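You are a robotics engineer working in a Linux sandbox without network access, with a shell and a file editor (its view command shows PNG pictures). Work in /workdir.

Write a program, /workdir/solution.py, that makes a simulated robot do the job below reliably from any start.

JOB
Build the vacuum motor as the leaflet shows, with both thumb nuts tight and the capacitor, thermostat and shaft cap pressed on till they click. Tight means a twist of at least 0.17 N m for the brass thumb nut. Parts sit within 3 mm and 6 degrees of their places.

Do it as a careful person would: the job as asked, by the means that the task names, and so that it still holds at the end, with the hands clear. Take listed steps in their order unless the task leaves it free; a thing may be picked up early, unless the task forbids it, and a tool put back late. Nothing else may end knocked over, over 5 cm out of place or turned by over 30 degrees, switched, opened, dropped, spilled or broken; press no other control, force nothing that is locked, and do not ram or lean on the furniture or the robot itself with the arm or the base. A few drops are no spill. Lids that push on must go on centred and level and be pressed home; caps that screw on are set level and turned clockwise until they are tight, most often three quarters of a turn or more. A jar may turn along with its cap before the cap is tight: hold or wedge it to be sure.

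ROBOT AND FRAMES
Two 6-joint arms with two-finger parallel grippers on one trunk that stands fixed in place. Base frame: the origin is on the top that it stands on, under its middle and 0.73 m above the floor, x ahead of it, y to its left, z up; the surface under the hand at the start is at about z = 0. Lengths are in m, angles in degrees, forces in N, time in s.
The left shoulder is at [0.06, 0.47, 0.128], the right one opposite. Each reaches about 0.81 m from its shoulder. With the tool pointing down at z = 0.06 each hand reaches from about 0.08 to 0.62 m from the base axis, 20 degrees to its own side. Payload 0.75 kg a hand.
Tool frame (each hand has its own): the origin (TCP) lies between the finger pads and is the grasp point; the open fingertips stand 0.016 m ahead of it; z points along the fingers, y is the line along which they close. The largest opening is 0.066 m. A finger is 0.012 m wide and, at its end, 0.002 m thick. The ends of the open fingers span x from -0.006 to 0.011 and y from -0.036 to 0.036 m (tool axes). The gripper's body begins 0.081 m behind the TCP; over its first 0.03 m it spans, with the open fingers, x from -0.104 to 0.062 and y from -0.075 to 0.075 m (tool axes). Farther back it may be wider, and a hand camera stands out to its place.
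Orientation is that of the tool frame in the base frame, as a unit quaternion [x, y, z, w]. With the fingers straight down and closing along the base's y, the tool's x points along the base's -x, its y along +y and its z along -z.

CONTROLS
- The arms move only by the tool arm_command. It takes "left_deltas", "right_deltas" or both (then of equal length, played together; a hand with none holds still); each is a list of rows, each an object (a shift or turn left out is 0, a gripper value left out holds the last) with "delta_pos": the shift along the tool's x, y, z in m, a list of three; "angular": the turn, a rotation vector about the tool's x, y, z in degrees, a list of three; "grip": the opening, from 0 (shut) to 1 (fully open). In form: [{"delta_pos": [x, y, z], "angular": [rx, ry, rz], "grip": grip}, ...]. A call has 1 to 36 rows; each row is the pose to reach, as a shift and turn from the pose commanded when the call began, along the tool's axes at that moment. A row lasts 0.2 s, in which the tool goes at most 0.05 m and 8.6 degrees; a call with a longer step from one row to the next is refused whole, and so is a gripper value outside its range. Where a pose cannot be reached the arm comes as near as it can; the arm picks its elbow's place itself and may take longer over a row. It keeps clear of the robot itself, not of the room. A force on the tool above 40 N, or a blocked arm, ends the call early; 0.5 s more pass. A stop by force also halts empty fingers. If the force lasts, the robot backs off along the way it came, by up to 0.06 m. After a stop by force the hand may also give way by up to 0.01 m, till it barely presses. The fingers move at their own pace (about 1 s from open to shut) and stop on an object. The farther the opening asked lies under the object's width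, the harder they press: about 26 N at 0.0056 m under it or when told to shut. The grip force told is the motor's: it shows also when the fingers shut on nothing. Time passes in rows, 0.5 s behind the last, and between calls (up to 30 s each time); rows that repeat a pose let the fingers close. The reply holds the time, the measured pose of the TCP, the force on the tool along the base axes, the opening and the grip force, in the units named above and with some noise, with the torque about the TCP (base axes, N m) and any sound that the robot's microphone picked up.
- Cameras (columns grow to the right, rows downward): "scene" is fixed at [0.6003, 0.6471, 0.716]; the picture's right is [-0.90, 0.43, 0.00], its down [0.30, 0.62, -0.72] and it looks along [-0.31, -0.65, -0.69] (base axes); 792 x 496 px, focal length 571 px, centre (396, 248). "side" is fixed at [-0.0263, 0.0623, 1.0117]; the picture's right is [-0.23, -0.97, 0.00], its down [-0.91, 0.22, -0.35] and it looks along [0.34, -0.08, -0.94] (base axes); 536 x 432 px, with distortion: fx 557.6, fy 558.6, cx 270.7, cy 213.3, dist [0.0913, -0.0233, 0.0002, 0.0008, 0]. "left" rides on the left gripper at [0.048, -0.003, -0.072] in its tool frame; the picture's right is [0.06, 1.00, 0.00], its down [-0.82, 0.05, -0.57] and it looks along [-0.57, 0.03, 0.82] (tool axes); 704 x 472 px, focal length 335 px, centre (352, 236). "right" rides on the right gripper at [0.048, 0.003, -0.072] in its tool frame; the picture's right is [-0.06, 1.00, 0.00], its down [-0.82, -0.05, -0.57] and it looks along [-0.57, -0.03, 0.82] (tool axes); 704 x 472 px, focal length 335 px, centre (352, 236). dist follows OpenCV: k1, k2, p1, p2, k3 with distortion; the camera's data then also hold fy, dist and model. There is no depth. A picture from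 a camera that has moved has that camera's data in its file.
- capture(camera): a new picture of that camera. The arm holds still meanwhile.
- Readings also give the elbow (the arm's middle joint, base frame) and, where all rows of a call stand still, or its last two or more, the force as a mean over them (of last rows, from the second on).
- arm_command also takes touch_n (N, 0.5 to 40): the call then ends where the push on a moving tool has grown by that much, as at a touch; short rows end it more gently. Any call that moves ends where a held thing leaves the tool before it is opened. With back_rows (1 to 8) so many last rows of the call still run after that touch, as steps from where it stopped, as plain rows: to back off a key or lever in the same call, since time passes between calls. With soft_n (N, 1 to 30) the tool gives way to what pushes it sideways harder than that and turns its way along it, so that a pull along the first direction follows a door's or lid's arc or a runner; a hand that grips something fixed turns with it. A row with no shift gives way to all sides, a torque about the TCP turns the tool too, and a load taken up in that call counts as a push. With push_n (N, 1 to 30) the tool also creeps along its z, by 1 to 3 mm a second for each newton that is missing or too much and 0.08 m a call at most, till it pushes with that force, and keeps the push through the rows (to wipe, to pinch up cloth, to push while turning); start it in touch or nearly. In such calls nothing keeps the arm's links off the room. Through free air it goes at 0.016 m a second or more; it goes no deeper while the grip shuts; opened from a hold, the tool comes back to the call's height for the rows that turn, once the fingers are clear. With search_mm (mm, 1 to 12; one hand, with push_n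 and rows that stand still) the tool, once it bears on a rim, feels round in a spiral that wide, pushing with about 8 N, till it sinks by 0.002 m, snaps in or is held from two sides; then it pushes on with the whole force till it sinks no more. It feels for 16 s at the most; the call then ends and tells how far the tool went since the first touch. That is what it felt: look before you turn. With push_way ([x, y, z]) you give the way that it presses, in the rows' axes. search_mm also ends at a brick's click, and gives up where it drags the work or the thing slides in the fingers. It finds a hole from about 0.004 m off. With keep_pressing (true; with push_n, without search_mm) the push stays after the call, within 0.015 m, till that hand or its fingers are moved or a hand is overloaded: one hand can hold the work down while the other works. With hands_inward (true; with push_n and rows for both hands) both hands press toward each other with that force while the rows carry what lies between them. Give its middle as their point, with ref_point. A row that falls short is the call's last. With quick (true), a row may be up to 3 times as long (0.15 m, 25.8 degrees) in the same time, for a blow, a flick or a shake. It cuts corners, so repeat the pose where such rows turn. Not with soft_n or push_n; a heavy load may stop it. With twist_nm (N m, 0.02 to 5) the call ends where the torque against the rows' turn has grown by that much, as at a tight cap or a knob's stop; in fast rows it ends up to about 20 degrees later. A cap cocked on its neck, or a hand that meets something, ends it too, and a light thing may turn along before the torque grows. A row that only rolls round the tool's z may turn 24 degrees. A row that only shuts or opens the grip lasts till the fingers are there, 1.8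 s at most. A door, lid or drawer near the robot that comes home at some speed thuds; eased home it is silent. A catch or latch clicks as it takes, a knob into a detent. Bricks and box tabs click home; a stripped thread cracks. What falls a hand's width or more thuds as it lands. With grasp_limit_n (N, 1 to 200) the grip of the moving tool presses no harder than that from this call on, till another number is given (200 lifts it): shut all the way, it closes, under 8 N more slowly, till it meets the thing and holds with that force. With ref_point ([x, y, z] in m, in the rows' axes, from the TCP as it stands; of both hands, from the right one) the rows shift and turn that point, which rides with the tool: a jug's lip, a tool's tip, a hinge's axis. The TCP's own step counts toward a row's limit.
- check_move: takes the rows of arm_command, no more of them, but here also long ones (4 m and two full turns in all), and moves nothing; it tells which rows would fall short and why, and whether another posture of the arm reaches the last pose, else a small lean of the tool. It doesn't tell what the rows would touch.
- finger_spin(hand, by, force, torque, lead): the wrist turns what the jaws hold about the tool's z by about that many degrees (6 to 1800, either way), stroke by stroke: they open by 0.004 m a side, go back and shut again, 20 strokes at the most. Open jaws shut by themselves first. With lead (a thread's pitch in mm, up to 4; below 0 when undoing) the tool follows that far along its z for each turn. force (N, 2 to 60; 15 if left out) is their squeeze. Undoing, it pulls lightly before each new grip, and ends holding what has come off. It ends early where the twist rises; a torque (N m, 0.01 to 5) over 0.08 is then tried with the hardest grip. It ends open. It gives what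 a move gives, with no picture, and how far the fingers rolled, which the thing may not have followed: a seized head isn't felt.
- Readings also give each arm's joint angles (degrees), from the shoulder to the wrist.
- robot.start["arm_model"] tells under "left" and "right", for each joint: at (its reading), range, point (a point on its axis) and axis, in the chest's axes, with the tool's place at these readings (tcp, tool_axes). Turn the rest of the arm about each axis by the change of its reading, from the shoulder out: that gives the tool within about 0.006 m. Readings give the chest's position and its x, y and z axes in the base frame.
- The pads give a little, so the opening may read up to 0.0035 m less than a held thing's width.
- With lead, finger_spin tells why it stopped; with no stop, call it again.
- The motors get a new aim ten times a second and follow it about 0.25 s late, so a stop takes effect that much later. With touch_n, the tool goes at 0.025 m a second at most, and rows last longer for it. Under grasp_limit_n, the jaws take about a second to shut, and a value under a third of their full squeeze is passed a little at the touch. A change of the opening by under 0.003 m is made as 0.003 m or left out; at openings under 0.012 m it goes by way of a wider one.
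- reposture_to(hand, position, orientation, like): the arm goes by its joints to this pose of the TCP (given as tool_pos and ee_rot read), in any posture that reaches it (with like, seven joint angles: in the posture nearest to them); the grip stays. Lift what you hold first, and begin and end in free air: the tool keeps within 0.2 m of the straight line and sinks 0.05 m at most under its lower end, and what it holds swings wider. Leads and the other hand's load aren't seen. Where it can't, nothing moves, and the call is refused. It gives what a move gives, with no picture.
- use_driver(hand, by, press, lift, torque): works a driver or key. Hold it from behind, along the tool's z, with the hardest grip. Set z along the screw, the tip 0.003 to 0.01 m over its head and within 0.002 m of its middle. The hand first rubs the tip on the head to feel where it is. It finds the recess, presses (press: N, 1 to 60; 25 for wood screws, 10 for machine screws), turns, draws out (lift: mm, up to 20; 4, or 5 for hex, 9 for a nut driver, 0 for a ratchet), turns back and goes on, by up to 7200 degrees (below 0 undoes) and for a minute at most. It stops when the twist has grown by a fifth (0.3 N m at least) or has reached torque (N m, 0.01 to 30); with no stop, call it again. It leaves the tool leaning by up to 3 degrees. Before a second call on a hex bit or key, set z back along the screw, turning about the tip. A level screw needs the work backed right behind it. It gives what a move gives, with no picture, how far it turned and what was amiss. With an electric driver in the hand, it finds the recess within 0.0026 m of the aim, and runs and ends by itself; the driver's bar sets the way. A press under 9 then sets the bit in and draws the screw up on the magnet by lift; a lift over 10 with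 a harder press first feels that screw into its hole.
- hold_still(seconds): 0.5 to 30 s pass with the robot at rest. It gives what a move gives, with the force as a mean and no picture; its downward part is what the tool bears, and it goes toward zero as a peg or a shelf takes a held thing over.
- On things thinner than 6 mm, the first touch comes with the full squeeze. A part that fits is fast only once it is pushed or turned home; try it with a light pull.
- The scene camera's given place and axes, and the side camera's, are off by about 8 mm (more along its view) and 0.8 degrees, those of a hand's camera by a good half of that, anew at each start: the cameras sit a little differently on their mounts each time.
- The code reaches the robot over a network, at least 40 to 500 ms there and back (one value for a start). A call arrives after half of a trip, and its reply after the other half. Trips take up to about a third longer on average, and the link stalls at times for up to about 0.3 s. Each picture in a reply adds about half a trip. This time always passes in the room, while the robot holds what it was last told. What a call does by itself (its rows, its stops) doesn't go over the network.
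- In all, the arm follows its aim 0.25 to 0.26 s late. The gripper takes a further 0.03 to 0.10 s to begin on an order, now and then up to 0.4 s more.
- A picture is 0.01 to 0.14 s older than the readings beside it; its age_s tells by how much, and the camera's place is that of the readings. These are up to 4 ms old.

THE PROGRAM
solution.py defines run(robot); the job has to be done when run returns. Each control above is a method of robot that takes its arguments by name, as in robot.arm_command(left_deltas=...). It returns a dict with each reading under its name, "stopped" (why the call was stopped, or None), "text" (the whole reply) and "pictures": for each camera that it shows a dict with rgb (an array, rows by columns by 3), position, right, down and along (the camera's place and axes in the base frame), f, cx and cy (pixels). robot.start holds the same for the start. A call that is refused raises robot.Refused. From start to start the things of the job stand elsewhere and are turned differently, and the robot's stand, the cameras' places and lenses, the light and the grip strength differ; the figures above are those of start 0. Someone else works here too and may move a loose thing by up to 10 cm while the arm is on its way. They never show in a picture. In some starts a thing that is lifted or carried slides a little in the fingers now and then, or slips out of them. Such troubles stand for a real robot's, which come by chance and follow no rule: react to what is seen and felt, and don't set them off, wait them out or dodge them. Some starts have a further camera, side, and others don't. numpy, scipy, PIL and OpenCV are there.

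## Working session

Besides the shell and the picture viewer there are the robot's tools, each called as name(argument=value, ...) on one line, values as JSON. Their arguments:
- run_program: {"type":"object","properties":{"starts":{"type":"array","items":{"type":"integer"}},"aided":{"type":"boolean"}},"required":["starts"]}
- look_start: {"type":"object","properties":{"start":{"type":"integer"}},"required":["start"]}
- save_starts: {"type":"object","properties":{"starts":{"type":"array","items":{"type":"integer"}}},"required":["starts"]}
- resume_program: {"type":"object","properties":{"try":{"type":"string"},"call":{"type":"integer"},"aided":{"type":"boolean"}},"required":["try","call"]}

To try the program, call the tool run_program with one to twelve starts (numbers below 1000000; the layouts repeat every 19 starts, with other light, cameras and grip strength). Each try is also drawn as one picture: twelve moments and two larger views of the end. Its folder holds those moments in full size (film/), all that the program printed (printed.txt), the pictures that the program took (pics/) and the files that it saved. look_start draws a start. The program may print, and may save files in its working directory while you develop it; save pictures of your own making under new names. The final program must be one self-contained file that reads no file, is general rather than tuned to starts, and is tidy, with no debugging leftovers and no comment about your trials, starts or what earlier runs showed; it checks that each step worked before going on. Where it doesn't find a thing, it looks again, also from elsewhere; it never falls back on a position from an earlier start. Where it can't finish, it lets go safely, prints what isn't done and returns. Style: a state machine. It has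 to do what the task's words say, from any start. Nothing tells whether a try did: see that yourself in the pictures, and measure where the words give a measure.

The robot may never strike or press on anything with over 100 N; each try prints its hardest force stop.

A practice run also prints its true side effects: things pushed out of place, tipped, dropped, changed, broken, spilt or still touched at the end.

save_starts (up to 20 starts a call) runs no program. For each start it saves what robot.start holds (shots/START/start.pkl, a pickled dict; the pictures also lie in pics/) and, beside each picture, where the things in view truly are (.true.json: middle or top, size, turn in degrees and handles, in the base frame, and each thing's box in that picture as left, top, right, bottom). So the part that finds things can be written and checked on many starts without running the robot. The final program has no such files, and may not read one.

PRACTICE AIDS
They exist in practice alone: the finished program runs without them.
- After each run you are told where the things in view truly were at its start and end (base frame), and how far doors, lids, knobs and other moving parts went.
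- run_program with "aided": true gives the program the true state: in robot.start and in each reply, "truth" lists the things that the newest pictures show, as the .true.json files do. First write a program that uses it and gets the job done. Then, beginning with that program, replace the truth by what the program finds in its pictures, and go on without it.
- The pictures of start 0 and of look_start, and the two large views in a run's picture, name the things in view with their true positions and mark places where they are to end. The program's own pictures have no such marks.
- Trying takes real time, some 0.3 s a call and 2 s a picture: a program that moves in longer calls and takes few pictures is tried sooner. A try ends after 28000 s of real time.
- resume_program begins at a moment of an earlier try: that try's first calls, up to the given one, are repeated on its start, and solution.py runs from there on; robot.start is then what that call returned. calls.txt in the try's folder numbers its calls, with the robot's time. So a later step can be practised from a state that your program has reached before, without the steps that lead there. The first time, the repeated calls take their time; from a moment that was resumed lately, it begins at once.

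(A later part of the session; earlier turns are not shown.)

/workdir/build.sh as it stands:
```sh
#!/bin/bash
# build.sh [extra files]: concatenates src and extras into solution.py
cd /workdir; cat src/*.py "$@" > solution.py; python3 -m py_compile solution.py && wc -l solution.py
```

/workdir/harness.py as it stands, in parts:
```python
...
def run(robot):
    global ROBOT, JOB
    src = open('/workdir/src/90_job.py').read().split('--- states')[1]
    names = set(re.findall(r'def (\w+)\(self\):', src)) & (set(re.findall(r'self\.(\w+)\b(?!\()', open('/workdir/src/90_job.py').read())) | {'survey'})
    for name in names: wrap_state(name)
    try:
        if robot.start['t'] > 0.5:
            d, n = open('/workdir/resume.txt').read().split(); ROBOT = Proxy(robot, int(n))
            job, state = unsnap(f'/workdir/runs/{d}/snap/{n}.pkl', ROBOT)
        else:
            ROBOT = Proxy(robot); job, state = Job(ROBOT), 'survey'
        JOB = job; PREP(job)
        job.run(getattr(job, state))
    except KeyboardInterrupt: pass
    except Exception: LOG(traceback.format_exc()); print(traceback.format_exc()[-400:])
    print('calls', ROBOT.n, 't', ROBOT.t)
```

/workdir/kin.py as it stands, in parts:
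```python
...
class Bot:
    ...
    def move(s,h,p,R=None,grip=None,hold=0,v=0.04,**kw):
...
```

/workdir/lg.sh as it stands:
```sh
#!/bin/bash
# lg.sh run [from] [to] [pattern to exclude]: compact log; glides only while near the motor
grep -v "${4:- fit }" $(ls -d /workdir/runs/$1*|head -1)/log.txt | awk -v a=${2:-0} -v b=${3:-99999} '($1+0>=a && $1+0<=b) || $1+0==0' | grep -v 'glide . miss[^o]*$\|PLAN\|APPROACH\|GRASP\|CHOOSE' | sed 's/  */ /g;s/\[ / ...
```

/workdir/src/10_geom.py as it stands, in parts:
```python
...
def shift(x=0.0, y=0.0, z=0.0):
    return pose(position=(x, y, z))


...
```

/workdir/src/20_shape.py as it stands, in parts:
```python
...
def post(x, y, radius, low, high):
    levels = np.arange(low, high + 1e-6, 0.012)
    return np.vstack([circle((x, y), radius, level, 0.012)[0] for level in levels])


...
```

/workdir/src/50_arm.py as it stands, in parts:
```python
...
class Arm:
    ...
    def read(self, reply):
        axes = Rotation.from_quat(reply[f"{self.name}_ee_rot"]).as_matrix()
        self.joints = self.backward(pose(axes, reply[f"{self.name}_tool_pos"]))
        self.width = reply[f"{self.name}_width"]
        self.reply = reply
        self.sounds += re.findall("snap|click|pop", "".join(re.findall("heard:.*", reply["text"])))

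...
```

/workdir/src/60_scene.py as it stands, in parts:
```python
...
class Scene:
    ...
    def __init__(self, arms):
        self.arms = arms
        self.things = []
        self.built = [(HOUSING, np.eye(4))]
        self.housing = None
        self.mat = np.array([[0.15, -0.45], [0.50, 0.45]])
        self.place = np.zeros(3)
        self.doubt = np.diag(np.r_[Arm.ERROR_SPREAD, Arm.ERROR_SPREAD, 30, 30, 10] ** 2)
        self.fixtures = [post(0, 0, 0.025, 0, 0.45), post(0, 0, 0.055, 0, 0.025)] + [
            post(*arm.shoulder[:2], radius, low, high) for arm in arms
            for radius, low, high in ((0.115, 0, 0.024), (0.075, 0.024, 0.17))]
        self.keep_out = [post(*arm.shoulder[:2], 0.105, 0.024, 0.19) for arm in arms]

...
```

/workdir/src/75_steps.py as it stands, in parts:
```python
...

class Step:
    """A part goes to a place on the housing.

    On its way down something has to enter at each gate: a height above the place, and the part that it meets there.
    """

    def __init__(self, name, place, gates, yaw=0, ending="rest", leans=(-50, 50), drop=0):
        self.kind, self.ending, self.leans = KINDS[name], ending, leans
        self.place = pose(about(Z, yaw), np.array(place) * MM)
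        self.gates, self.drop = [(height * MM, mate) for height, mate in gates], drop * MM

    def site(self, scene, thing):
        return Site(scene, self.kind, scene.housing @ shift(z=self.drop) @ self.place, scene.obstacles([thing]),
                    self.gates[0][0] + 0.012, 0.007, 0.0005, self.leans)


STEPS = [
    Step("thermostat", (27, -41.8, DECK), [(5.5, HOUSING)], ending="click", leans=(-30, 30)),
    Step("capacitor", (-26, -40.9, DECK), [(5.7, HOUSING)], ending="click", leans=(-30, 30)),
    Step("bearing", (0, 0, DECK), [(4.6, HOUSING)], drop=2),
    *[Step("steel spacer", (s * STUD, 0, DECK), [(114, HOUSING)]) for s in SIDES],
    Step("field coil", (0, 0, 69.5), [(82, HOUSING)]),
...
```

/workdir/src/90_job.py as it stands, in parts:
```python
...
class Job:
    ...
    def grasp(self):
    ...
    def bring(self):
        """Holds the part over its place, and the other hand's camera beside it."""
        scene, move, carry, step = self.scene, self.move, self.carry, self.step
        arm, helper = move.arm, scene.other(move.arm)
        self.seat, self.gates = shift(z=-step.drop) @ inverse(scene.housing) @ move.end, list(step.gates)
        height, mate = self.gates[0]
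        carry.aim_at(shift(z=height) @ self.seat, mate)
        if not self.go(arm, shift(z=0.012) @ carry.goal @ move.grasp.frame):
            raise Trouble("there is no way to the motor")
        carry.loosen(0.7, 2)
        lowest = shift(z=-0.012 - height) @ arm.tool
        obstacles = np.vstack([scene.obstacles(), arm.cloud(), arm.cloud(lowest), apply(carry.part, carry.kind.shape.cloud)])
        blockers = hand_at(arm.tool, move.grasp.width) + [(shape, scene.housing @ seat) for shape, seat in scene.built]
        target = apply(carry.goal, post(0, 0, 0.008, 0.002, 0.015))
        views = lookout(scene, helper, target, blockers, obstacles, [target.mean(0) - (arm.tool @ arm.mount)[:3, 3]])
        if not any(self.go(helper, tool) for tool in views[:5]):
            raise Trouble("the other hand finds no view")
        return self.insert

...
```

```bash
cd /workdir && cat src/65_spot.py
```

```text
# ---------------------------------------------------------------- finding parts by their paint and outline

# Each paint is a mix of (share, means, spreads) over log red/green, log blue/green and log brightness.
PAINTS = {
    "mat": [(0.85, -0.30, -0.17, 4.39, 0.04, 0.035, 0.20), (0.15, -0.26, -0.16, 3.95, 0.05, 0.05, 0.35)],
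    "wood": [(0.80, 0.22, -0.37, 4.74, 0.035, 0.05, 0.22), (0.20, 0.22, -0.36, 4.25, 0.04, 0.06, 0.40)],
    "steel": [(0.65, 0.05, -0.06, 4.89, 0.07, 0.04, 0.28), (0.20, -0.25, -0.17, 4.10, 0.12, 0.05, 0.21),
              (0.15, 0.21, -0.36, 4.38, 0.05, 0.08, 0.19)],
    "grey": [(0.90, 0.02, -0.06, 4.60, 0.035, 0.035, 0.25), (0.10, -0.13, -0.11, 4.11, 0.07, 0.04, 0.20)],
    "iron": [(0.71, 0.01, -0.02, 4.31, 0.04, 0.04, 0.23), (0.29, 0.00, -0.13, 3.90, 0.21, 0.07, 0.37)],
    "black": [(0.73, 0.02, -0.04, 3.98, 0.04, 0.04, 0.23), (0.27, -0.08, -0.14, 3.69, 0.11, 0.09, 0.32)],
    "hole": [(0.6, 0.02, -0.10, 3.60, 0.10, 0.10, 0.40), (0.4, 0.15, -0.35, 3.80, 0.20, 0.25, 0.40)],
    "white": [(0.81, 0.04, -0.12, 5.05, 0.03, 0.04, 0.26), (0.19, 0.04, -0.16, 4.52, 0.05, 0.04, 0.23)],
    "copper": [(0.43, 0.54, -0.56, 4.37, 0.06, 0.08, 0.29), (0.39, 0.65, -0.74, 4.15, 0.05, 0.09, 0.29),
               (0.18, 0.30, -0.34, 4.21, 0.14, 0.11, 0.68)],
    "brown": [(0.89, 0.48, -0.29, 4.27, 0.05, 0.05, 0.20), (0.11, 0.42, -0.34, 3.94, 0.13, 0.10, 0.33)],
    "brass": [(0.46, 0.27, -0.96, 4.51, 0.03, 0.10, 0.17), (0.39, -0.06, -0.83, 3.69, 0.12, 0.30, 0.25),
              (0.15, 0.19, -0.65, 4.47, 0.06, 0.12, 0.22)],
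    "yellow": [(0.85, 0.19, -1.10, 4.75, 0.03, 0.11, 0.18), (0.15, 0.20, -1.25, 4.35, 0.04, 0.18, 0.22)],
    "red": [(0.71, 0.85, -0.14, 4.45, 0.12, 0.05, 0.18), (0.23, 0.56, -0.10, 4.59, 0.14, 0.04, 0.18),
            (0.06, 1.00, -0.17, 4.27, 0.08, 0.05, 0.22)]}
PAINT_INDEX = {name: index for index, name in enumerate(PAINTS)}
MAT_RGB, WOOD_RGB = np.array([62, 87, 72]), np.array([141, 112, 74])


def hues(rgb):
    logs = np.log(rgb + 10)
    return np.stack([logs[..., 0] - logs[..., 1], logs[..., 2] - logs[..., 1], logs.mean(-1)], -1)


def paint_table():
    """The log likelihood of each paint for 64 levels of red, green and blue."""
    colours = hues(np.indices((64, 64, 64), np.float32).reshape(3, -1).T * 4 + 2)
    table = [sum(mix[0] * np.exp(-0.5 * (((colours - mix[1:4]) / mix[4:]) ** 2).sum(1)) / (15.7 * np.prod(mix[4:]))
                 for mix in mixes) for mixes in PAINTS.values()]
    return np.log(np.array(table, np.float32).T + 0.25)


PAINT_TABLE = paint_table()


def on_level(picture, pixels, height):
    """Where the rays through pixels meet a level plane."""
    camera = picture.camera
    rays = picture.rays(pixels) @ camera[:3, :3].T
    return camera[:3, 3] + rays * (height - camera[2, 3]) / np.minimum(rays[..., 2:], -0.01)


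def bench_view(picture):
    """The colours evened out by those of mat and table, each pixel's place on the bench, and the mat's pixels."""
    rgb = cv2.GaussianBlur(picture.rgb.astype(np.float32), (0, 0), 0.8)
    places = on_level(picture, np.indices(rgb.shape[:2])[::-1].transpose(1, 2, 0), MAT_TOP)
    red, blue, _ = np.moveaxis(hues(rgb), -1, 0)
    bench = (picture.free > 0) & (abs(places[..., 0] - 0.29) < 0.29) & (abs(places[..., 1]) < 0.6)
    green = bench & (red < -0.17) & (blue < 0.1)
    wooden = bench & (abs(red - 0.22) < 0.12) & (abs(blue + 0.38) < 0.17)
    gain = np.median(np.vstack([MAT_RGB / (rgb[green] + 0.1), WOOD_RGB / (rgb[wooden] + 0.1), np.ones(3)]), 0)
    return np.clip(rgb * gain, 0, 255), places, green


def find_mat(pictures):
    """The mat's near right and far left corners."""
    points = []
    for picture in pictures:
        _, places, green = bench_view(picture)
        green = cv2.morphologyEx(green.astype(np.uint8), cv2.MORPH_OPEN, np.ones((7, 7), np.uint8)) > 0
        points.append(places[green & (np.linalg.norm(places - picture.camera[:3, 3], axis=2) < 0.38)][:, :2])
    return np.percentile(np.vstack(points), (0.05, 99.95), axis=0) + [[-0.001], [0.001]]


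def with_odds(picture, scene):
    """A copy of the picture that tells for each pixel and paint how much likelier it is there than bare bench."""
    rgb, places, _ = bench_view(picture)
    likely = PAINT_TABLE[(rgb.astype(int) >> 2) @ [4096, 64, 1]]
    inside = np.minimum(places[..., :2] - scene.mat[0], scene.mat[1] - places[..., :2]).min(-1)
    bare = np.maximum(likely[..., 0] - 9 * (inside < -0.009), likely[..., 1] - 9 * (inside > 0.009))
    bare = np.maximum(bare, likely.max(-1) - 3.7)
    view = copy.copy(picture)
    view.free = picture.free * (places[..., 0] < scene.mat[1, 0] + 0.015) * (places[..., 0] > 0) * (abs(places[..., 1]) < 0.6)
    view.odds = np.clip(likely - bare[..., None], -3, 3).astype(np.float32) * view.free[..., None]
    return view


def blank_out(view, clouds, frame=np.eye(4)):
    """Takes no more notice of what the outlines of clouds of points cover."""
    covered, to_camera = np.zeros_like(view.free), inverse(view.camera) @ frame
    for cloud in clouds:
        seen = apply(to_camera, cloud)
        seen = seen[seen[:, 2] > 0.03]
        if len(seen) > 2:
            cv2.fillConvexPoly(covered, cv2.convexHull(np.round(view.project(seen)).astype(np.int32)), 1)
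    covered = cv2.dilate(covered, np.ones((7, 7), np.uint8)) > 0
    view.odds[covered], view.free[covered] = 0, 0


def painted_samples(view, shape, frame):
    """Face samples in sight of the camera, their paints, and the square millimetres that each stands for."""
    way = unit(apply(inverse(frame), view.camera[:3, 3]) - shape.centre)
    return samples_towards(shape, tuple(np.round(5 * way)), tuple(np.round(2 * frame[2, :3])))


@functools.lru_cache(maxsize=None)
def samples_towards(shape, way, up):
    every, way = max(1, len(shape.faces) // 330), unit(np.array(way))
    index = shape.shuffle[::every]
    index = index[shape.normals[index] @ way > 0.1]
    index = index[~shape.hides(shape.faces[index], shape.centre + 0.25 * way)]
    facing = shape.normals[index] @ way
    mirrors_bench = (shape.paints[index] == "steel") & ((2 * facing[:, None] * shape.normals[index] - way) @ up < 0)
    paints = np.array([PAINT_INDEX[paint] for paint in shape.paints[index]])
    return shape.faces[index], paints, facing * np.where(mirrors_bench, 0.05, 1) * every * (1.3 * shape.step / MM) ** 2


def paint_scores(view, samples, frames):
    """For each pose in the camera's frame, the mean odds of the samples' paints."""
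    points, paints, areas = samples
    pixels = view.project(points @ frames[:, :3, :3].transpose(0, 2, 1) + frames[:, None, :3, 3])
    columns, rows = np.moveaxis(np.round(pixels).astype(int), -1, 0)
    height, width = view.free.shape
    inside = (columns >= 0) & (columns < width) & (rows >= 0) & (rows < height)
    return (view.odds[rows.clip(0, height - 1), columns.clip(0, width - 1), paints] * inside) @ areas / areas.sum()


class Sighting(Thing):
    """A part as one picture shows it: its quality tells how well colours and edges agree."""

    def __init__(self, kind, view, found, slant):
        seen = found.frame @ shift(*-kind.shape.centre)
        super().__init__(kind, view.camera @ seen)
        samples = painted_samples(view, kind.shape, self.frame)
        self.view, self.slant, self.shown = view, slant, found.shown
        self.size = math.sqrt(samples[2].sum()) * (0.9 if slant else 1)
        self.quality = paint_scores(view, samples, seen[None])[0] / 3 / max(found.shown, 0.6) + 2.5 * (found.score - 0.45)
        self.merit = self.size * self.quality * self.shown


def resting_poses(scene, kind, view, pixel):
    """Groups of like poses in which a part may lie at a pixel: level, or propped on the mat's edge if that is near."""
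    shape, place, camera = kind.shape, on_level(view, pixel, 0.018), view.camera[:3, 3]
    gaps = np.r_[place[:2] - scene.mat[0], scene.mat[1] - place[:2]]
    hinge = np.cross(Z, (-X, -Y, X, Y)[np.argmin(gaps)])
    props = [(0, floor) for floor in {MAT_TOP * (gaps.min() > margin) for margin in (-0.005, 0.008)}]
    if abs(gaps.min()) < min(shape.radius, 0.045) + 0.003:
        props += [(slant, 0) for slant in (16, 32, 48)]
    for rotations in kind.postures(9 if shape.radius > 0.04 else 18):
        size = np.ptp(shape.cloud @ rotations[0].T, axis=0)
        for slant, floor in props:
            if slant and size[2] > 1.1 * size[:2].min():
                continue
            group = []
            for rotation in about(hinge, slant) @ rotations:
                height = floor - ((shape.cloud - shape.centre) @ rotation[2]).min()
                centre = camera + (place - camera) * (height - camera[2]) / (place[2] - camera[2])
                group.append(pose(rotation, centre - rotation @ shape.centre))
            yield group, slant


def slid(view, shape, frame, reach):
    """The level shift of a pose, up to reach, that suits the colours best, and how well."""
    line, to_camera = np.linspace(-reach, reach, 7), inverse(view.camera)
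    trials = np.tile(frame, (49, 1, 1))
    trials[:, :2, 3] += np.stack(np.meshgrid(line, line), -1).reshape(-1, 2)
    scores = paint_scores(view, painted_samples(view, shape, frame), to_camera @ trials)
    return scores.max(), trials[scores.argmax()]


def sight(view, scene, kind, pixel):
    """The likely ways to explain what lies round a pixel as a part of that kind."""
    rough = []
    for group, slant in resting_poses(scene, kind, view, pixel):
        trials = sorted((slid(view, kind.shape, frame, 0.25 * kind.shape.radius + 0.003) for frame in group), key=lambda trial: -trial[0])
        others = [trial for trial in trials if np.linalg.norm(gap(trial[1], trials[0][1])[3:]) > 0.7]
        rough += [(*trial, slant) for trial in trials[:1] + others[:not slant]]
    least = max(0.5, 0.6 * max(trial[0] for trial in rough))
    return [refine(view, kind, frame, slant) for score, frame, slant in rough if score > least]


def refine(view, kind, frame, slant):
    """Brings a rough pose onto the colours, then onto the edges."""
    shape, to_camera, chance = kind.shape, inverse(view.camera), np.random.default_rng(0)
    middle, centred = frame @ shift(*shape.centre), shift(*-shape.centre)
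    samples, tilt = painted_samples(view, shape, frame), 8 if slant else 0.7
    leeway = np.r_[np.array([1, 1, 0]) * (0.05 * shape.radius + MM), np.radians([tilt / 2, tilt / 2, 4])]
    for scale in (1, 0.6, 0.3):
        steps = np.vstack([np.zeros(6), chance.normal(size=(40, 6)) * leeway * scale])
        trials = np.tile(middle, (len(steps), 1, 1))
        trials[:, :3, :3] = Rotation.from_rotvec(steps[:, 3:]).as_matrix() @ middle[:3, :3]
        trials[:, :3, 3] += steps[:, :3]
        middle = trials[paint_scores(view, samples, to_camera @ trials @ centred).argmax()]
    prior = certainty((2.5, 2.5, 3 if slant else 1.5), (tilt, tilt, 5), to_camera[:3, :3])
    return Sighting(kind, view, fit(view, [(shape, centred)], to_camera @ middle, prior), slant)


def sharpened(sighting, view):
    """A sighting from close by, with its distance taken from its size in the picture."""
    shape = sighting.kind.shape
    to_camera, tilt = inverse(view.camera), 8 if sighting.slant else 1
    prior = certainty(3, (tilt, tilt, 5), to_camera[:3, :3])
    found = fit(view, [(shape, shift(*-shape.centre))], to_camera @ sighting.frame @ shift(*shape.centre), prior, slide=9, tries=9)
    return Sighting(sighting.kind, view, found, sighting.slant)


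def print_on_top(picture, frame):
    """How much more print the capacitor shows near its top than near its foot, for its pose in the camera's frame."""
    side = -np.sign(frame[:3, 1] @ frame[:3, 3])
    if abs(frame[:3, 1] @ unit(frame[:3, 3])) < 0.25:
        return 0.0
    marks = []
    for middle in (17.5, 6.5):
        patch = np.array([[(x, side * 6.25, middle + z) for x in np.linspace(-6, 6, 25)] for z in np.linspace(-3, 3, 13)]) * MM
        pixels = picture.project(apply(frame, patch))
        if not picture.in_view(pixels).all():
            return 0.0
        tone = picture.sample(picture.tone, pixels)[..., 0]
        marks.append((np.percentile(tone, 90, axis=1) - tone.mean(1)).mean())
    return marks[0] - marks[1]


def seeds(view, kind):
    """Pixels round which a kind's key paints are thick."""
    size = min(kind.shape.radius, 0.035) * view.focal / view.camera[2, 3] / 2
    key = np.maximum(view.odds[::2, ::2, [PAINT_INDEX[paint] for paint in kind.keys]].max(-1), 0)
    thick = cv2.GaussianBlur(key, (0, 0), 0.6 * size)
    peaks = (thick >= cv2.dilate(thick, np.ones((int(size) | 1,) * 2, np.uint8))) & (thick > 0.28)
    return 2.0 * np.argwhere(peaks)[:, ::-1]


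def overlap(a, b):
    """Whether two things claim the same room."""
    small, large = sorted((a, b), key=lambda thing: thing.kind.shape.radius)
    away = (apply(large.frame, large.kind.shape.cloud) - small.centre) * [1, 1, 0.5]
    return np.linalg.norm(away, axis=1).min() < 0.009 or np.linalg.norm((large.centre - small.centre)[:2]) < 0.018


def alike(a, b):
    return (a.kind is b.kind and np.linalg.norm(a.centre - b.centre) < 0.009 + 0.1 * a.kind.shape.radius
            and a.kind.difference(a.frame, b.frame) < 22)


def confirmed(sighting, views):
    """The best of the sightings that all views give of the same pose, with the quality of them all."""
    kind, sightings = sighting.kind, [sighting]
    for view in views:
        seen = apply(inverse(view.camera) @ sighting.frame, kind.shape.cloud[::5])
        if view is not sighting.view and 0.05 < seen[0, 2] < 0.4 and view.in_view(view.project(seen)).mean() > 0.8:
            sightings.append(refine(view, kind, slid(view, kind.shape, sighting.frame, 0.007)[1], sighting.slant))
    weights = [each.shown * (0.3 / np.linalg.norm(each.centre - each.view.camera[:3, 3])) ** 2 for each in sightings]
    best = copy.copy(max(sightings, key=lambda each: each.quality * each.shown))
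    best.quality = np.dot(weights, [each.quality for each in sightings]) / (sum(weights) + 0.3)
    best.merit = best.quality * math.sqrt(best.size)
    return best


def spot(pictures, scene, stock, near=None, within=0.0):
    """The loose parts that pictures show, at most as many as are in stock; with near, only those about a point."""
    views, kept = [with_odds(picture, scene) for picture in pictures], []
    for view in views:
        blank_out(view, scene.fixtures)
        for shape, place in scene.built:
            blank_out(view, shape.pieces, scene.housing @ place)
    for large in (True, False):
        sightings, distinct = [], []
        for view in views:
            for kind in [kind for kind in stock if stock[kind] and (kind.shape.radius > 0.03) == large]:
                for pixel in seeds(view, kind):
                    place = on_level(view, pixel, 0.02)
                    close = near is None or np.linalg.norm((place - near)[:2]) < within + kind.shape.radius
                    if close and np.linalg.norm(place - view.camera[:3, 3]) < 0.42:
                        sightings += sight(view, scene, kind, pixel)
        for sighting in sorted(sightings, key=lambda each: -each.merit):
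            rivals = [other for other in distinct if np.linalg.norm(other.centre - sighting.centre) < 0.02]
            if sighting.quality > 0.25 and sighting.shown > 0.55 and len(rivals) < 8 and not any(alike(sighting, other) for other in rivals):
                distinct.append(sighting)
        for sighting in sorted((confirmed(each, views) for each in distinct), key=lambda each: -each.merit):
            spare = stock[sighting.kind] > sum(other.kind is sighting.kind for other in kept)
            if spare and sighting.quality > 0.25 and not any(overlap(sighting, other) for other in kept):
                kept.append(sighting)
                for view in views:
                    blank_out(view, sighting.kind.shape.pieces, sighting.frame)
    return kept


def find_deck(pictures, scene):
    """Roughly where the middle of the housing's grey deck is."""
    grid = np.mgrid[0.05:0.55:0.004, -0.4:0.4:0.004, MAT_TOP + DECK * MM:1][..., 0].transpose(1, 2, 0)
    total, count = 0, 0.5
    for picture in pictures:
        view = with_odds(picture, scene)
        pixels = view.project(apply(inverse(view.camera), grid))
        total, count = total + view.sample(view.odds[..., PAINT_INDEX["grey"]].copy(), pixels), count + view.in_view(pixels)
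    grey = cv2.GaussianBlur(total / count, (0, 0), 9)
    return grid[np.unravel_index(grey.argmax(), grey.shape)]


def sight_housing(picture, scene, deck):
    """The housing's pose: its round body gives the place, its two black sockets the heading."""
    view, to_camera = with_odds(picture, scene), inverse(picture.camera)
    frame = slid(view, DRUM, shift(deck[0], deck[1], MAT_TOP), 0.045)[1]
    frame = slid(view, DRUM, frame, 0.012)[1]
    prior = certainty((8, 8, 10), (3, 3, 0.1), to_camera[:3, :3])
    frame = picture.camera @ fit(picture, [(DRUM, np.eye(4))], to_camera @ frame, prior, slide=15, tries=15).frame
    turned = [slid(view, SOCKETS, frame @ pose(about(Z, yaw)), 0.003) for yaw in range(0, 360, 3)]
    return max(turned, key=lambda trial: trial[0])[1]
```

```bash
cd /workdir && cat src/20_shape.py; ./lg.sh 022 | tail -50; cat dev.py
```

```text
# ---------------------------------------------------------------- shapes

class Solid:
    """A convex body along z with round holes through it; it is given in millimetres."""

    def __init__(self, low, high, paint, side=None, radius=None, at=(0, 0), outline=None, holes=(), taper=None):
        self.low, self.high = low * MM, high * MM
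        self.paint, self.side = paint, side or paint
        self.holes = np.array(holes, float).reshape(-1, 3) * MM
        self.round = outline is None
        if self.round:
            self.at = np.array(at, float) * MM
            self.radii = np.array([radius, taper or radius]) * MM
        else:
            self.outline = np.array(outline, float) * MM
            along = unit(np.roll(self.outline, -1, 0) - self.outline)
            self.normals = np.c_[along[:, 1], -along[:, 0]]
            self.offsets = (self.normals * self.outline).sum(1)

    def contains(self, points):
        flat = points[:, :2]
        inside = (points[:, 2] > self.low) & (points[:, 2] < self.high)
        if self.round:
            inside &= np.linalg.norm(flat - self.at, axis=1) < np.interp(points[:, 2], (self.low, self.high), self.radii)
        else:
            inside &= (flat @ self.normals.T < self.offsets).all(1)
        for x, y, radius in self.holes:
            inside &= np.hypot(flat[:, 0] - x, flat[:, 1] - y) > radius
        return inside

    def passage(self, points, rays):
        """How far each unit ray from a point runs through the body."""
        def in_circle(centre, radius):
            offset = points[:, :2] - centre
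            a = (rays[:, :2] ** 2).sum(1) + 1e-12
            b = (offset * rays[:, :2]).sum(1)
            root = np.sqrt(np.maximum(b * b - a * ((offset ** 2).sum(1) - radius ** 2), 0))
            return (-b - root) / a, (-b + root) / a

        ends = (np.array([[self.low], [self.high]]) - points[:, 2]) / (rays[:, 2] + 1e-12)
        enter, leave = np.maximum(ends.min(0), 0), ends.max(0)
        if self.round:
            near, far = in_circle(self.at, self.radii.min() - 0.1 * MM)
        else:
            slope = rays[:, :2] @ self.normals.T + 1e-12
            hit = (self.offsets - 0.1 * MM - points[:, :2] @ self.normals.T) / slope
            near, far = np.where(slope < 0, hit, -1).max(1), np.where(slope > 0, hit, 1).min(1)
        enter, leave = np.maximum(enter, near), np.minimum(leave, far)
        length = leave - enter
        for x, y, radius in self.holes:
            near, far = in_circle((x, y), radius + 0.1 * MM)
            length = length - np.maximum(np.minimum(leave, far) - np.maximum(enter, near), 0)
        return length

    def rim(self, level, step):
        """Points and outward normals round the outside, at a level from 0 (bottom) to 1 (top)."""
        height = self.low + level * (self.high - self.low)
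        if self.round:
            return circle(self.at, np.interp(level, (0, 1), self.radii), height, step)
        points, normals = [], []
        for start, end, normal in zip(self.outline, np.roll(self.outline, -1, 0), self.normals):
            for share in spread(np.linalg.norm(end - start), step):
                points.append([*(start + share * (end - start)), height])
                normals.append([*normal, 0])
        return np.array(points), np.array(normals)


def spread(length, step):
    count = max(1, round(length / step))
    return (np.arange(count) + 0.5) / count


def circle(centre, radius, height, step):
    angles = 2 * np.pi * spread(max(2 * np.pi * radius, 14 * step), step)
    normals = np.c_[np.cos(angles), np.sin(angles), 0 * angles]
    return normals * radius + [*centre, height], normals


def post(x, y, radius, low, high):
    levels = np.arange(low, high + 1e-6, 0.012)
    return np.vstack([circle((x, y), radius, level, 0.012)[0] for level in levels])


def disc(diameter, low, high, paint, side=None, bore=0, at=(0, 0), top=None):
    holes = [(*at, bore / 2)] if bore else []
    return Solid(low, high, paint, side, radius=diameter / 2, at=at, holes=holes, taper=top and top / 2)


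def block(xs, ys, low, high, paint, side=None, holes=()):
    outline = [(xs[0], ys[0]), (xs[1], ys[0]), (xs[1], ys[1]), (xs[0], ys[1])]
    return Solid(low, high, paint, side, outline=outline, holes=holes)


def plate(corners, low, high, paint, side=None, holes=()):
    """A plate that is the same in all four quadrants; corners lists those of the first."""
    half = list(corners) + [(-x, y) for x, y in reversed(corners) if x]
    return Solid(low, high, paint, side, outline=half + [(-x, -y) for x, y in half], holes=holes)


class Shape:
    """Solids joined into one thing, with samples of its edges and of its painted faces."""

    def __init__(self, *solids, step=1.5):
        self.solids, self.step = solids, step * MM
        self.edges, self.tangents = self._sample_edges()
        self.faces, self.normals, self.paints = self._sample_faces()
        self.shuffle = np.random.default_rng(0).permutation(len(self.faces))
        self.pieces = [np.vstack([solid.rim(level, self.step)[0] for level in (0, 1)]) for solid in solids]
        rims = np.vstack(self.pieces)
        skin = np.vstack([rims, self.faces])
        self.cloud = skin[np.unique(np.round(skin / (2 * self.step)), axis=0, return_index=True)[1]]
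        self.box = np.array([rims.min(0), rims.max(0)])
        self.centre = self.box.mean(0)
        self.radius = np.linalg.norm(rims - self.centre, axis=1).max()

    def contains(self, points, solids=None):
        inside = np.zeros(len(points), bool)
        for solid in self.solids if solids is None else solids:
            inside |= solid.contains(points)
        return inside

    def hides(self, points, eye):
        rays = unit(eye - points)
        hidden = np.zeros(len(points), bool)
        for solid in self.solids:
            hidden |= solid.passage(points, rays) > 0.4 * MM
        return hidden

    def _sample_edges(self):
        points, tangents = [], []
        for solid in self.solids:
            alike = [other for other in self.solids if other is not solid and other.paint == solid.paint]
            for level, up in ((0, -Z), (1, Z)):
                rims = [solid.rim(level, self.step)]
                for x, y, radius in solid.holes:
                    rim, normals = circle((x, y), radius, solid.high if level else solid.low, self.step)
                    rims.append((rim, -normals))
                for rim, normals in rims:
                    beside = self.contains(rim + 0.3 * MM * (normals - up), alike)
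                    beyond = self.contains(rim + 0.3 * MM * (up - normals), alike)
                    across = self.contains(rim + 0.3 * MM * (up + normals), alike)
                    crease = ~beside & ~beyond | (beside ^ beyond) & across
                    points.append(rim[crease])
                    tangents.append(np.cross(Z, normals[crease]))
            if not solid.round:
                heights = solid.low + spread(solid.high - solid.low, self.step) * (solid.high - solid.low)
                line = np.array([[*corner, height] for corner in solid.outline for height in heights])
                points.append(line)
                tangents.append(np.tile(Z, (len(line), 1)))
        return np.vstack(points), np.vstack(tangents)

    def _sample_faces(self):
        points, normals, paints = [], [], []
        step = 1.3 * self.step
        for solid in self.solids:
            for level in spread(solid.high - solid.low, step):
                rim, outward = solid.rim(level, step)
                points.append(rim), normals.append(outward), paints.extend([solid.side] * len(rim))
            for level, up in ((0, -Z), (1, Z)):
                rim = solid.rim(level, step)[0]
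                low, size = rim.min(0), np.ptp(rim, axis=0)
                grid = low + size * [[u, v, 0] for u in spread(size[0], step) for v in spread(size[1], step)]
                for aside in (X, -X, Y, -Y):
                    grid = grid[solid.contains(grid - 0.05 * MM * up + 0.5 * MM * aside)]
                points.append(grid), normals.append(np.tile(up, (len(grid), 1))), paints.extend([solid.paint] * len(grid))
                for x, y, radius in solid.holes[solid.holes[:, 2] < 0.006]:
                    line = (2 * spread(2 * radius, step) - 1) * radius
                    mouth = np.array([[x + u, y + v, low[2]] for u in line for v in line if math.hypot(u, v) < 0.8 * radius])
                    if not self.contains([x + radius + MM, y, low[2]] + 0.3 * MM * up[None])[0]:
                        points.append(mouth), normals.append(np.tile(up, (len(mouth), 1))), paints.extend(["hole"] * len(mouth))
        points, normals = np.vstack(points), np.vstack(normals)
        bare = ~self.contains(points + 0.3 * MM * normals)
        return points[bare], normals[bare], np.array(paints)[bare]

    def outline(self, eye):
        """All edge samples as seen from the eye, those where round sides turn away included."""
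        points, tangents = [self.edges], [self.tangents]
        for solid in self.solids:
            if solid.round and np.linalg.norm(eye[:2] - solid.at) > 1.05 * solid.radii.max():
                toward = eye[:2] - solid.at
                aside = math.acos(solid.radii.mean() / np.linalg.norm(toward))
                for sign in (-1, 1):
                    angle = math.atan2(toward[1], toward[0]) + sign * aside
                    ends = [[*(solid.at + radius * np.array([math.cos(angle), math.sin(angle)])), height]
                            for radius, height in zip(solid.radii, (solid.low, solid.high))]
                    along = np.subtract(ends[1], ends[0])
                    line = ends[0] + spread(solid.high - solid.low, self.step)[:, None] * along
                    points.append(line)
                    tangents.append(np.tile(unit(along), (len(line), 1)))
        return np.vstack(points), np.vstack(tangents)


class Wire:
    """Straight edges, given in millimetres, that hide nothing."""

    centre, radius = np.zeros(3), 0.0

    def __init__(self, *lines, step=1.0):
        lines = np.array(lines, float) * MM
        self.edges = np.vstack([a + spread(np.linalg.norm(b - a), step * MM)[:, None] * (b - a) for a, b in lines])
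        self.tangents = np.vstack([np.tile(unit(b - a), (len(spread(np.linalg.norm(b - a), step * MM)), 1))
                                   for a, b in lines])

    def outline(self, eye):
        return self.edges, self.tangents




class Hull:
    """The convex body round some points."""

    def __init__(self, points):
        self.points, self.planes = points, np.unique(ConvexHull(points).equations.round(6), axis=0)
        self.centre = points.mean(0)
        self.radius = np.linalg.norm(points - self.centre, axis=1).max() + MM
        grid = np.mgrid[tuple(slice(low, high, 0.009) for low, high in zip(points.min(0), points.max(0)))].reshape(3, -1)
        self.cloud = np.vstack([points, grid.T[abs(self.distances(grid) + 0.004) < 0.006]])

    def distances(self, columns):
        return (self.planes[:, :3] @ columns + self.planes[:, 3:]).max(0)

    def hides(self, points, eye):
        slope = self.planes[:, :3] @ (eye - points).T + 1e-12
        hit = (0.7 * MM - self.planes[:, :3] @ points.T - self.planes[:, 3:]) / slope
        return np.where(slope < 0, hit, 0).max(0) < np.where(slope > 0, hit, 1).min(0)
170 370s press 17 off [-0. -0.7 -5.7] [0.2 0.1 0.1] F[-0.4, -2.4, 18.9] w18.8 ['snap']
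171 371s RELEASE capacitor cpu15
175 375s move left lean 40 (0, 9, 90, 26) cost 4.5 goal
179 390s seen bearing q1.81 at [279.3 213.3 18.4] was [279.4 213.4 18.3] tilt 0
186 402s BRING bearing cpu20
190 424s INSERT bearing cpu20
192 424s WATCH [6.2 -0.7 5.3] [-0.6 -0.6 0.3] held [2.5 -0. 0.5] [0.2 0.5 -0.]
193 428s off [-1.3 0.8 14.7] [0.6 0.6 0.3] F[-11.6, 10.9, -1.9] w24.0 
195 428s WATCH [-0.8 2.7 15.2] [0.7 0.5 0.2] held [2.4 -0. 0.5] [0.3 0.5 -0.]
196 432s off [-1. 0.1 5.1] [0.2 0.3 0.3] F[1.0, -1.5, 3.7] w24.0 
197 434s off [-0.4 -1.5 -3.6] [0.1 -0.2 0.6] F[-4.0, 5.5, 3.7] w24.0 
197 434s LOWER bearing cpu22
198 435s off [-0.5 -1.5 -3.6] [0.3 -0.3 0.9] F[6.4, -4.5, 10.1] w24.0 
199 436s RELEASE bearing cpu22
203 440s move left lean 20 (0, 23, 90, 16) cost 2.3 goal
208 458s seen steel spacer q1.17 at [232.3 308.8 28.1] was [232.4 308.7 27.9] tilt 1
215 470s BRING steel spacer cpu24
218 482s INSERT steel spacer cpu24
220 482s WATCH [0.4 -1.6 10.2] [0.2 -0.3 0.] held [-0.4 0. 0.9] [0.2 -0.3 0.]
221 486s off [0.5 -0.1 10.5] [0. 0.1 -0.1] F[-4.9, 6.7, -5.1] w14.6 
223 486s WATCH [1.4 -0.1 10.7] [-0. -0.1 -0.] held [-0.4 0. 0.9] [0.2 -0.4 0.]
224 490s off [-0.6 -0.1 3.9] [-0.1 0.1 0.1] F[5.9, -8.5, 2.4] w14.6 
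225 492s off [0.2 0.1 -4.8] [0.2 -0.3 0.3] F[0.5, 0.8, 3.0] w14.6 
225 492s LOWER steel spacer cpu25
226 498s off [0.2 0.7 -113.2] [0.2 -0.1 0.6] F[-4.4, 3.0, 12.1] w14.6 
227 499s RELEASE steel spacer cpu25
231 504s move left lean 20 (0, 23, 90, 16) cost 2.8 goal
234 517s seen steel spacer q1.34 at [174. 337. 16.2] was [173.9 337. 16.1] tilt 1
241 529s BRING steel spacer cpu28
244 545s INSERT steel spacer cpu29
246 545s WATCH [-2.1 -3.2 4.6] [-0.3 1. -0.6] held [-1. -0. 0.1] [-0. 0.1 0.]
247 548s off [0.8 1.1 11.7] [0.1 -0.4 -0.6] F[2.6, -2.9, -4.5] w14.8 
249 548s WATCH [2. 1.4 12.3] [0.2 -0.4 -0.5] held [-1. -0. 0.1] [-0. 0.1 0.]
250 552s off [-0.5 -0.5 5.4] [-0.1 -0.1 -0.3] F[5.2, -8.7, 1.7] w14.8 
251 555s off [-0.6 0.8 -3.6] [0.3 -0.3 -0.1] F[1.0, -0.6, 3.8] w14.8 
251 555s LOWER steel spacer cpu30
252 561s off [-0.8 1. -113.5] [0.2 -0.2 -0.1] F[-0.6, 0.1, 7.4] w14.8 
253 562s RELEASE steel spacer cpu30
257 567s move left lean 0 (0, 22, 90, 55.4) cost 1.6 goal
260 578s seen field coil q1.33 at [363.2 410.6 30.9] was [363.7 410.2 30.5] tilt 1
267 591s BRING field coil cpu32
270 605s INSERT field coil cpu32
272 605s WATCH [-0.1 -0.7 3.1] [-0.2 1.1 -0.1] held [-1.8 0.2 0.1] [0.6 0.5 0.1]
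273 609s off [0.6 0.5 10.2] [0.5 -0.3 -0.] F[2.1, -4.4, -10.1] w55.6 
275 609s WATCH [1.7 0.8 10.3] [0.5 -0.5 -0.1] held [-1.9 0.2 0.2] [0.5 0.3 0.1]
276 613s off [-0.7 -1. 6.6] [-0. -0.3 0.2] F[1.5, -3.2, -1.4] w55.6 
277 615s off [-0.2 -0.3 -2.1] [-0. -0.3 -0.2] F[0.2, -1.9, -1.9] w55.6 
277 615s LOWER field coil cpu34
278 620s off [-0.6 -0.4 -81.2] [0.2 -0.3 -0.1] F[0.3, -0.3, -1.6] w55.6 
279 621s RELEASE field coil cpu34
import json, numpy as np, cv2
from PIL import Image
from scipy.spatial.transform import Rotation as Rot
np.set_printoptions(precision=4,suppress=True,linewidth=200)
def load(path):
    d=json.load(open(path+'.json'))
    d={k:(np.array(v) if isinstance(v,list) else v) for k,v in d.items()}
    d['rgb']=np.array(Image.open(path+'.png').convert('RGB'))
    return d
def ray(p,u,v):
    d=p['along']+p['right']*(u-p['cx'])/p['f']+p['down']*(v-p['cy'])/p['f']
    return p['position'],d/np.linalg.norm(d)
def tri(rays):
    A=0;b=0
    for o,d in rays:
        M=np.eye(3)-np.outer(d,d);A=A+M;b=b+M@o
    return np.linalg.solve(A,b)
def sheet(ims,cols,out,scale=1):
    ims=[np.array(Image.open(i).convert('RGB')) if isinstance(i,str) else i for i in ims]
    if scale!=1: ims=[cv2.resize(i,None,fx=scale,fy=scale,interpolation=cv2.INTER_AREA if scale<1 else cv2.INTER_CUBIC) for i in ims]
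    h=max(i.shape[0] for i in ims);w=max(i.shape[1] for i in ims)
    W=np.zeros((h*((len(ims)+cols-1)//cols),w*cols,3),np.uint8)
    for k,i in enumerate(ims): W[k//cols*h:k//cols*h+i.shape[0],k%cols*w:k%cols*w+i.shape[1]]=i
    Image.fromarray(W).save(out)
import glob
def pics(run):
    return [f[:-4] for f in sorted(glob.glob(f'runs/{run}*/pics/*.png')) if not f.split('/')[-1].startswith('000_')]
def src(*names):
    g={}
    for f in sorted(glob.glob('/workdir/src/*.py')):
        if not names or f.split('/')[-1][:2] in names: exec(compile(open(f).read(),f,'exec'),g)
    import types;m=types.ModuleType('m');m.__dict__.update(g);m.G=g;return m
def overlay(m,pic,bodies,k=2,crop=None,screens=()):
    im=cv2.resize(pic.rgb,None,fx=k,fy=k,interpolation=cv2.INTER_CUBIC);allp=[]
    for j,(mem,fr) in enumerate(bodies):
        P,T=m.visible_edges(pic,mem,fr,screens,limit=3000)
        uv=pic.project(m.apply(fr,P));allp.append(uv)
        for u,v in (uv+.5)*k-.5:
            if abs(u)<1e4 and abs(v)<1e4: cv2.circle(im,(int(round(u*16)),int(round(v*16))),10,[(255,0,255),(0,255,255),(255,255,0),(0,0,255)][j%4],-1,cv2.LINE_AA,4)
    if crop:
        uv=allp[0];c=(uv.min(0)+uv.max(0))/2*k;x0=int(np.clip(c[0]-crop/2,0,im.shape[1]-crop));y0=int(np.clip(c[1]-crop/2,0,max(0,im.shape[0]-crop)))
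        im=im[y0:y0+crop,x0:x0+crop]
    return im
import pickle
class _R: pass
def restore(m,run):
    "arms, scene, pictures of a survey run"
    d=sorted(glob.glob(f'runs/{run}*'))[0];S=pickle.load(open(d+'/log.pkl','rb'));n=int(d.split('start')[1])
    r=_R();r.start=pickle.load(open(f'shots/{n%19}/start.pkl','rb'))
    arms=[m.Arm(r,h) for h in('left','right')]
    for a,(e,mo,no) in zip(arms,S['arms']): a.errors,a.mount,a.nominal_mount=e,mo,no
    sc=m.Scene(arms);sc.place,sc.doubt=S['place'],S['doubt'];sc.housing=sc.housing_at(sc.place);P=[]
    for f,(h,tag,j,w) in zip(pics(d[5:]+'/../'+d[5:]) if 0 else [f[:-4] for f in sorted(glob.glob(d+'/pics/*.png')) if not f.split('/')[-1].startswith('000_')],S['log']):
        a=arms[h=='right'];p=m.Picture(load(f),a);p.joints,p.width,p.tag=j,w,tag;a.mask_fingers(p);P.append(p)
    return sc,P
def truth(n):
    T={}
    for f in glob.glob(f'shots/{n%19}/pics/*.true.json'):
        for t in json.load(open(f))['things']: T[t['name'],tuple(t['centre'])]=t
    return list(T.values())
def adopt(m,sc,f,width=.066):
    a=sc.arms['right' in f];p=m.Picture(load(f),a);p.joints=a.backward(p.read@m.inverse(a.nominal_mount));p.width=width;return a.mask_fingers(p)
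def crop(p,world,half,k):
    u,v=p.project((np.linalg.inv(p.camera)@np.r_[world,1])[:3]);return cv2.resize(cv2.getRectSubPix(np.ascontiguousarray(p.rgb),(2*half,2*half),(float(u),float(v))),None,fx=k,fy=k,interpolation=cv2.INTER_CUBIC)
```

```bash
cd /workdir && python3 - <<'E'
import re
p='src/60_scene.py';s=open(p).read()
s=s.replace("self.keep_out = [post(*arm.shoulder[:2], 0.105, 0.024, 0.19) for arm in arms]","self.keep_out = [post(*arm.shoulder[:2], 0.105, 0.024, 0.19) for arm in arms] + [post(0, 0, 0.06, 0.024, 0.45)]")
open(p,'w').write(s)
p='src/90_job.py';s=open(p).read()
s=s.replace("shift(z=0.012) @ carry.goal @ move.grasp.frame","shift(z=HOVER) @ carry.goal @ move.grasp.frame").replace("shift(z=-0.012 - height)","shift(z=-HOVER - height)")
open(p,'w').write(s)
p='src/75_steps.py';s=open(p).read()
s=s.replace("self.gates[0][0] + 0.012, 0.007","self.gates[0][0] + HOVER, 0.007").replace("class Step:","HOVER = 0.018\n\n\nclass Step:")
open(p,'w').write(s)
E
cat > exp.py <<'E'
def STOP(job,name): return name=='choose' and len(job.todo)<=len(STEPS)-8
E
./build.sh harness.py exp.py; echo "022_start2 283" > resume.txt
```

```text
1992 solution.py
```

resume_program(try="022_start2", call=283)

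```text
start 2: the program ran to its end; ended at 798 s after 88 calls; force stops 0; side effects: none; picture: runs/023_start2/film.png
truly, at the start (base frame, m): motor housing middle [0.318, 0.085, 0.092], turned -90.0 degrees; ball bearing middle [0.28, 0.214, 0.018], turned -18.0 degrees; ball bearing middle [0.374, -0.283, 0.018], turned 163.0 degrees; long steel spacer middle [0.175, 0.339, 0.016], turned -57.0 degrees; short nylon spacer middle [0.258, -0.179, 0.022], turned 114.0 degrees; long steel spacer middle [0.233, 0.31, 0.028], turned 87.0 degrees; short nylon spacer middle [0.398, -0.225, 0.022], turned 7.0 degrees; field coil middle [0.365, 0.412, 0.03], turned -96.0 degrees; armature middle [0.359, -0.046, 0.031], turned -71.0 degrees; brush plate middle [0.458, 0.3, 0.029], turned -90.0 degrees; carbon brush middle [0.345, 0.279, 0.021], turned -30.0 degrees; carbon brush middle [0.428, -0.134, 0.021], turned -139.0 degrees; end bracket middle [0.471, 0.138, 0.019], turned -107.0 degrees; cooling fan middle [0.331, -0.159, 0.024], turned 30.0 degrees; brass thumb nut middle [0.225, -0.065, 0.023], turned -51.0 degrees; brass thumb nut middle [0.484, -0.182, 0.023], turned 90.0 degrees
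truly, at the end (base frame, m): motor housing middle [0.317, 0.087, 0.092], turned -91.0 degrees; ball bearing middle [0.317, 0.087, 0.062], turned 163.0 degrees; ball bearing middle [0.374, -0.283, 0.018], turned 163.0 degrees; long steel spacer middle [0.317, 0.048, 0.072], turned 51.0 degrees; short nylon spacer middle [0.258, -0.179, 0.022], turned 114.0 degrees; long steel spacer middle [0.318, 0.125, 0.072], turned 75.0 degrees; short nylon spacer middle [0.398, -0.225, 0.022], turned 7.0 degrees; field coil middle [0.317, 0.088, 0.099], turned -91.0 degrees; armature middle [0.318, 0.087, 0.124], turned 136.0 degrees; brush plate middle [0.317, 0.087, 0.127], turned -91.0 degrees; carbon brush middle [0.345, 0.279, 0.021], turned -30.0 degrees; carbon brush middle [0.428, -0.134, 0.021], turned -139.0 degrees; end bracket middle [0.471, 0.138, 0.019], turned -107.0 degrees; cooling fan middle [0.331, -0.159, 0.024], turned 30.0 degrees; brass thumb nut middle [0.225, -0.065, 0.023], turned -51.0 degrees; brass thumb nut middle [0.484, -0.182, 0.023], turned 90.0 degrees
calls 371 t 796.1
```

```bash
cd /workdir && ./lg.sh 023
```

```text
283 0s move right lean 45 (0, 91, 90, 22.3) cost 3.3 goal
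286 637s seen armature q1.07 at [362.6 -58.3 28.9] was [362.9 -59.2 29.6] tilt 90
286 637s move right lean 45 (0, 91, 90, 22.3) cost 3.4 goal
288 640s seen armature q1.18 at [362.6 -58.1 29.] was [363.7 -57.9 30.] tilt 90
295 653s BRING armature cpu4
299 670s INSERT armature cpu4
301 670s WATCH [-3.9 1.6 8.5] [0.1 1.1 -0.1] play [0.2 0.2 -0.5] [0. 0. -0.1] held [-0.8 0.8 -0.5] [0.4 1.1 -0.1]
302 674s off [-0.9 0.4 7.8] [0. 0.4 -0.5] F[8.7, 17.2, -0.5] w22.2 
304 674s WATCH [-1.4 0.5 8.] [-0.1 0.3 -0.3] play [0.2 0.2 -0.6] [0. -0. -0.2] held [-0.8 0.8 -0.4] [0.5 1.2 -0.1]
305 678s off [-0. 0.1 5.8] [-0.3 -0. -0.2] F[3.2, 7.0, 1.0] w22.2 
306 680s off [-0.5 -0.4 -1.5] [0.1 -0.3 0.] F[2.8, 4.8, 0.6] w22.2 
307 682s off [-0.7 0.9 10.2] [0.3 0. 0.1] F[-5.1, -9.5, -9.8] w22.2 
308 684s off [-0. 0.5 3.] [0.1 -0.2 0.2] F[4.4, 9.3, 0.0] w22.2 
309 686s off [-0.6 -0.2 -1.7] [-0.1 -0.2 0.1] F[3.2, 5.6, 1.6] w22.2 
310 688s off [-1.1 0.5 11.6] [0.1 0.2 0.3] F[-5.1, -8.9, -8.4] w22.2 
311 690s off [-0. -0.3 10.6] [-0. -0.2 0.3] F[1.0, 3.6, 1.6] w22.2 
312 692s off [0.2 -1.1 -1.4] [-0. -0.4 0.] F[0.6, 1.6, 2.0] w22.2 
313 694s off [-0.6 -0.7 7.6] [0.1 -0. 0.2] F[-4.6, -10.4, -8.1] w22.2 
315 694s WATCH [-0.6 -0.6 7.6] [0.1 -0.1 0.1] play [0.2 0.2 -0.7] [-0. -0. -0.3] held [-0.5 0.9 -0.5] [0.5 1.1 -0.1]
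316 698s off [0.8 0.4 4.6] [0.1 -0.2 0.1] F[2.4, 3.7, 1.3] w22.2 
317 700s off [0.3 0.5 -3.5] [0.1 -0. -0.2] F[2.0, 3.2, 0.8] w22.2 
317 700s INSERT armature cpu8
319 700s WATCH [-0.8 0.2 44.8] [0.2 -0.1 -0.5] held [-0.8 0.9 -0.4] [0.6 1.3 -0.1]
320 704s off [-0.1 -0.5 11.9] [0.1 -0.1 -0.6] F[1.1, 1.7, 1.2] w22.2 
322 704s WATCH [-1.6 -0.5 10.9] [-0. 0.1 -0.6] held [-1.1 1. -0.3] [0.6 1.5 -0.2]
323 708s off [0.3 1.6 4.5] [-0.1 -0.2 -0.5] F[0.9, 1.4, 0.9] w22.2 
324 710s off [0.9 1.1 -3.2] [-0.1 -0.2 -0.4] F[-1.1, -1.5, -0.3] w22.2 
324 710s LOWER armature cpu9
325 713s off [2.8 1. -21.] [-0.1 -0.6 -0.6] F[1.8, 4.0, 5.2] w22.2 
326 714s RELEASE armature cpu9
330 718s move left lean 10 (33, 21, 0, 24.2) cost 1.4 goal
333 730s seen brush plate q1.65 at [456.4 299.6 33.] was [460.4 299.4 29.] tilt 0
340 742s BRING brush plate cpu11
344 758s INSERT brush plate cpu12
346 758s WATCH [0.6 1.6 13.8] [-0.4 0.1 0.] play [-0.8 -0.8 -0.2] [0.4 -0.4 -0.] held [0. -0.7 -1.4] [0.1 -0. -0.]
347 762s off [1. -0.9 9.7] [-0.5 0.3 -0.] F[5.0, -10.5, 5.5] w22.8 
349 762s WATCH [1. -0.3 9.9] [-0.3 0.6 0.] play [-0.9 -0.8 -0.2] [0.4 -0.5 -0.] held [0. -0.6 -1.3] [0.2 0.1 -0.]
350 766s off [-0.3 0.4 6.9] [-0.3 0.7 0.1] F[2.2, -3.4, 3.4] w22.8 
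351 768s off [-0.5 -0.2 -6.4] [-0.3 0.6 0.2] F[3.8, -7.0, 2.7] w22.8 
351 768s INSERT brush plate cpu14
353 768s WATCH [-1.8 -1.1 14.1] [0.2 0.2 -0.1] held [-0. -0.7 -1.4] [0.2 0.2 -0.]
354 772s off [-0.6 0.3 7.8] [0. 0. 0.1] F[6.3, -13.4, 3.2] w22.8 
356 772s WATCH [-0.5 0.5 7.7] [0.1 0.1 0.1] held [-0. -0.8 -1.5] [0.2 0.3 0.]
357 776s off [-0.2 -0. 2.9] [0.1 -0. -0.2] F[4.6, -10.9, 3.0] w22.8 
358 778s off [0. -0.4 -3.4] [-0.2 0.1 0.] F[3.9, -7.9, 3.1] w22.8 
358 778s INSERT brush plate cpu16
360 778s WATCH [0.2 -0.2 29.3] [-0.1 0.2 -0.] held [-0. -0.9 -1.5] [0.1 0.4 0.]
361 782s off [0.4 -1.1 13.2] [-0.2 0.1 0.3] F[0.8, -0.7, 4.7] w22.8 
363 782s WATCH [0.3 -0.6 13.1] [-0.1 0.2 0.2] held [-0. -0.9 -1.6] [0.1 0.4 0.]
364 786s off [0.3 -0.7 4.4] [-0.2 0.2 0.1] F[1.0, -1.4, 4.0] w22.8 
365 788s off [0. -0.7 -3.6] [0.1 0.1 0.1] F[0.7, -1.0, 3.7] w22.8 
365 788s LOWER brush plate cpu18
366 790s off [-1.2 -0.8 -24.8] [-0.1 0.2 0.1] F[1.1, -4.0, 12.3] w22.8 
367 792s RELEASE brush plate cpu18
```

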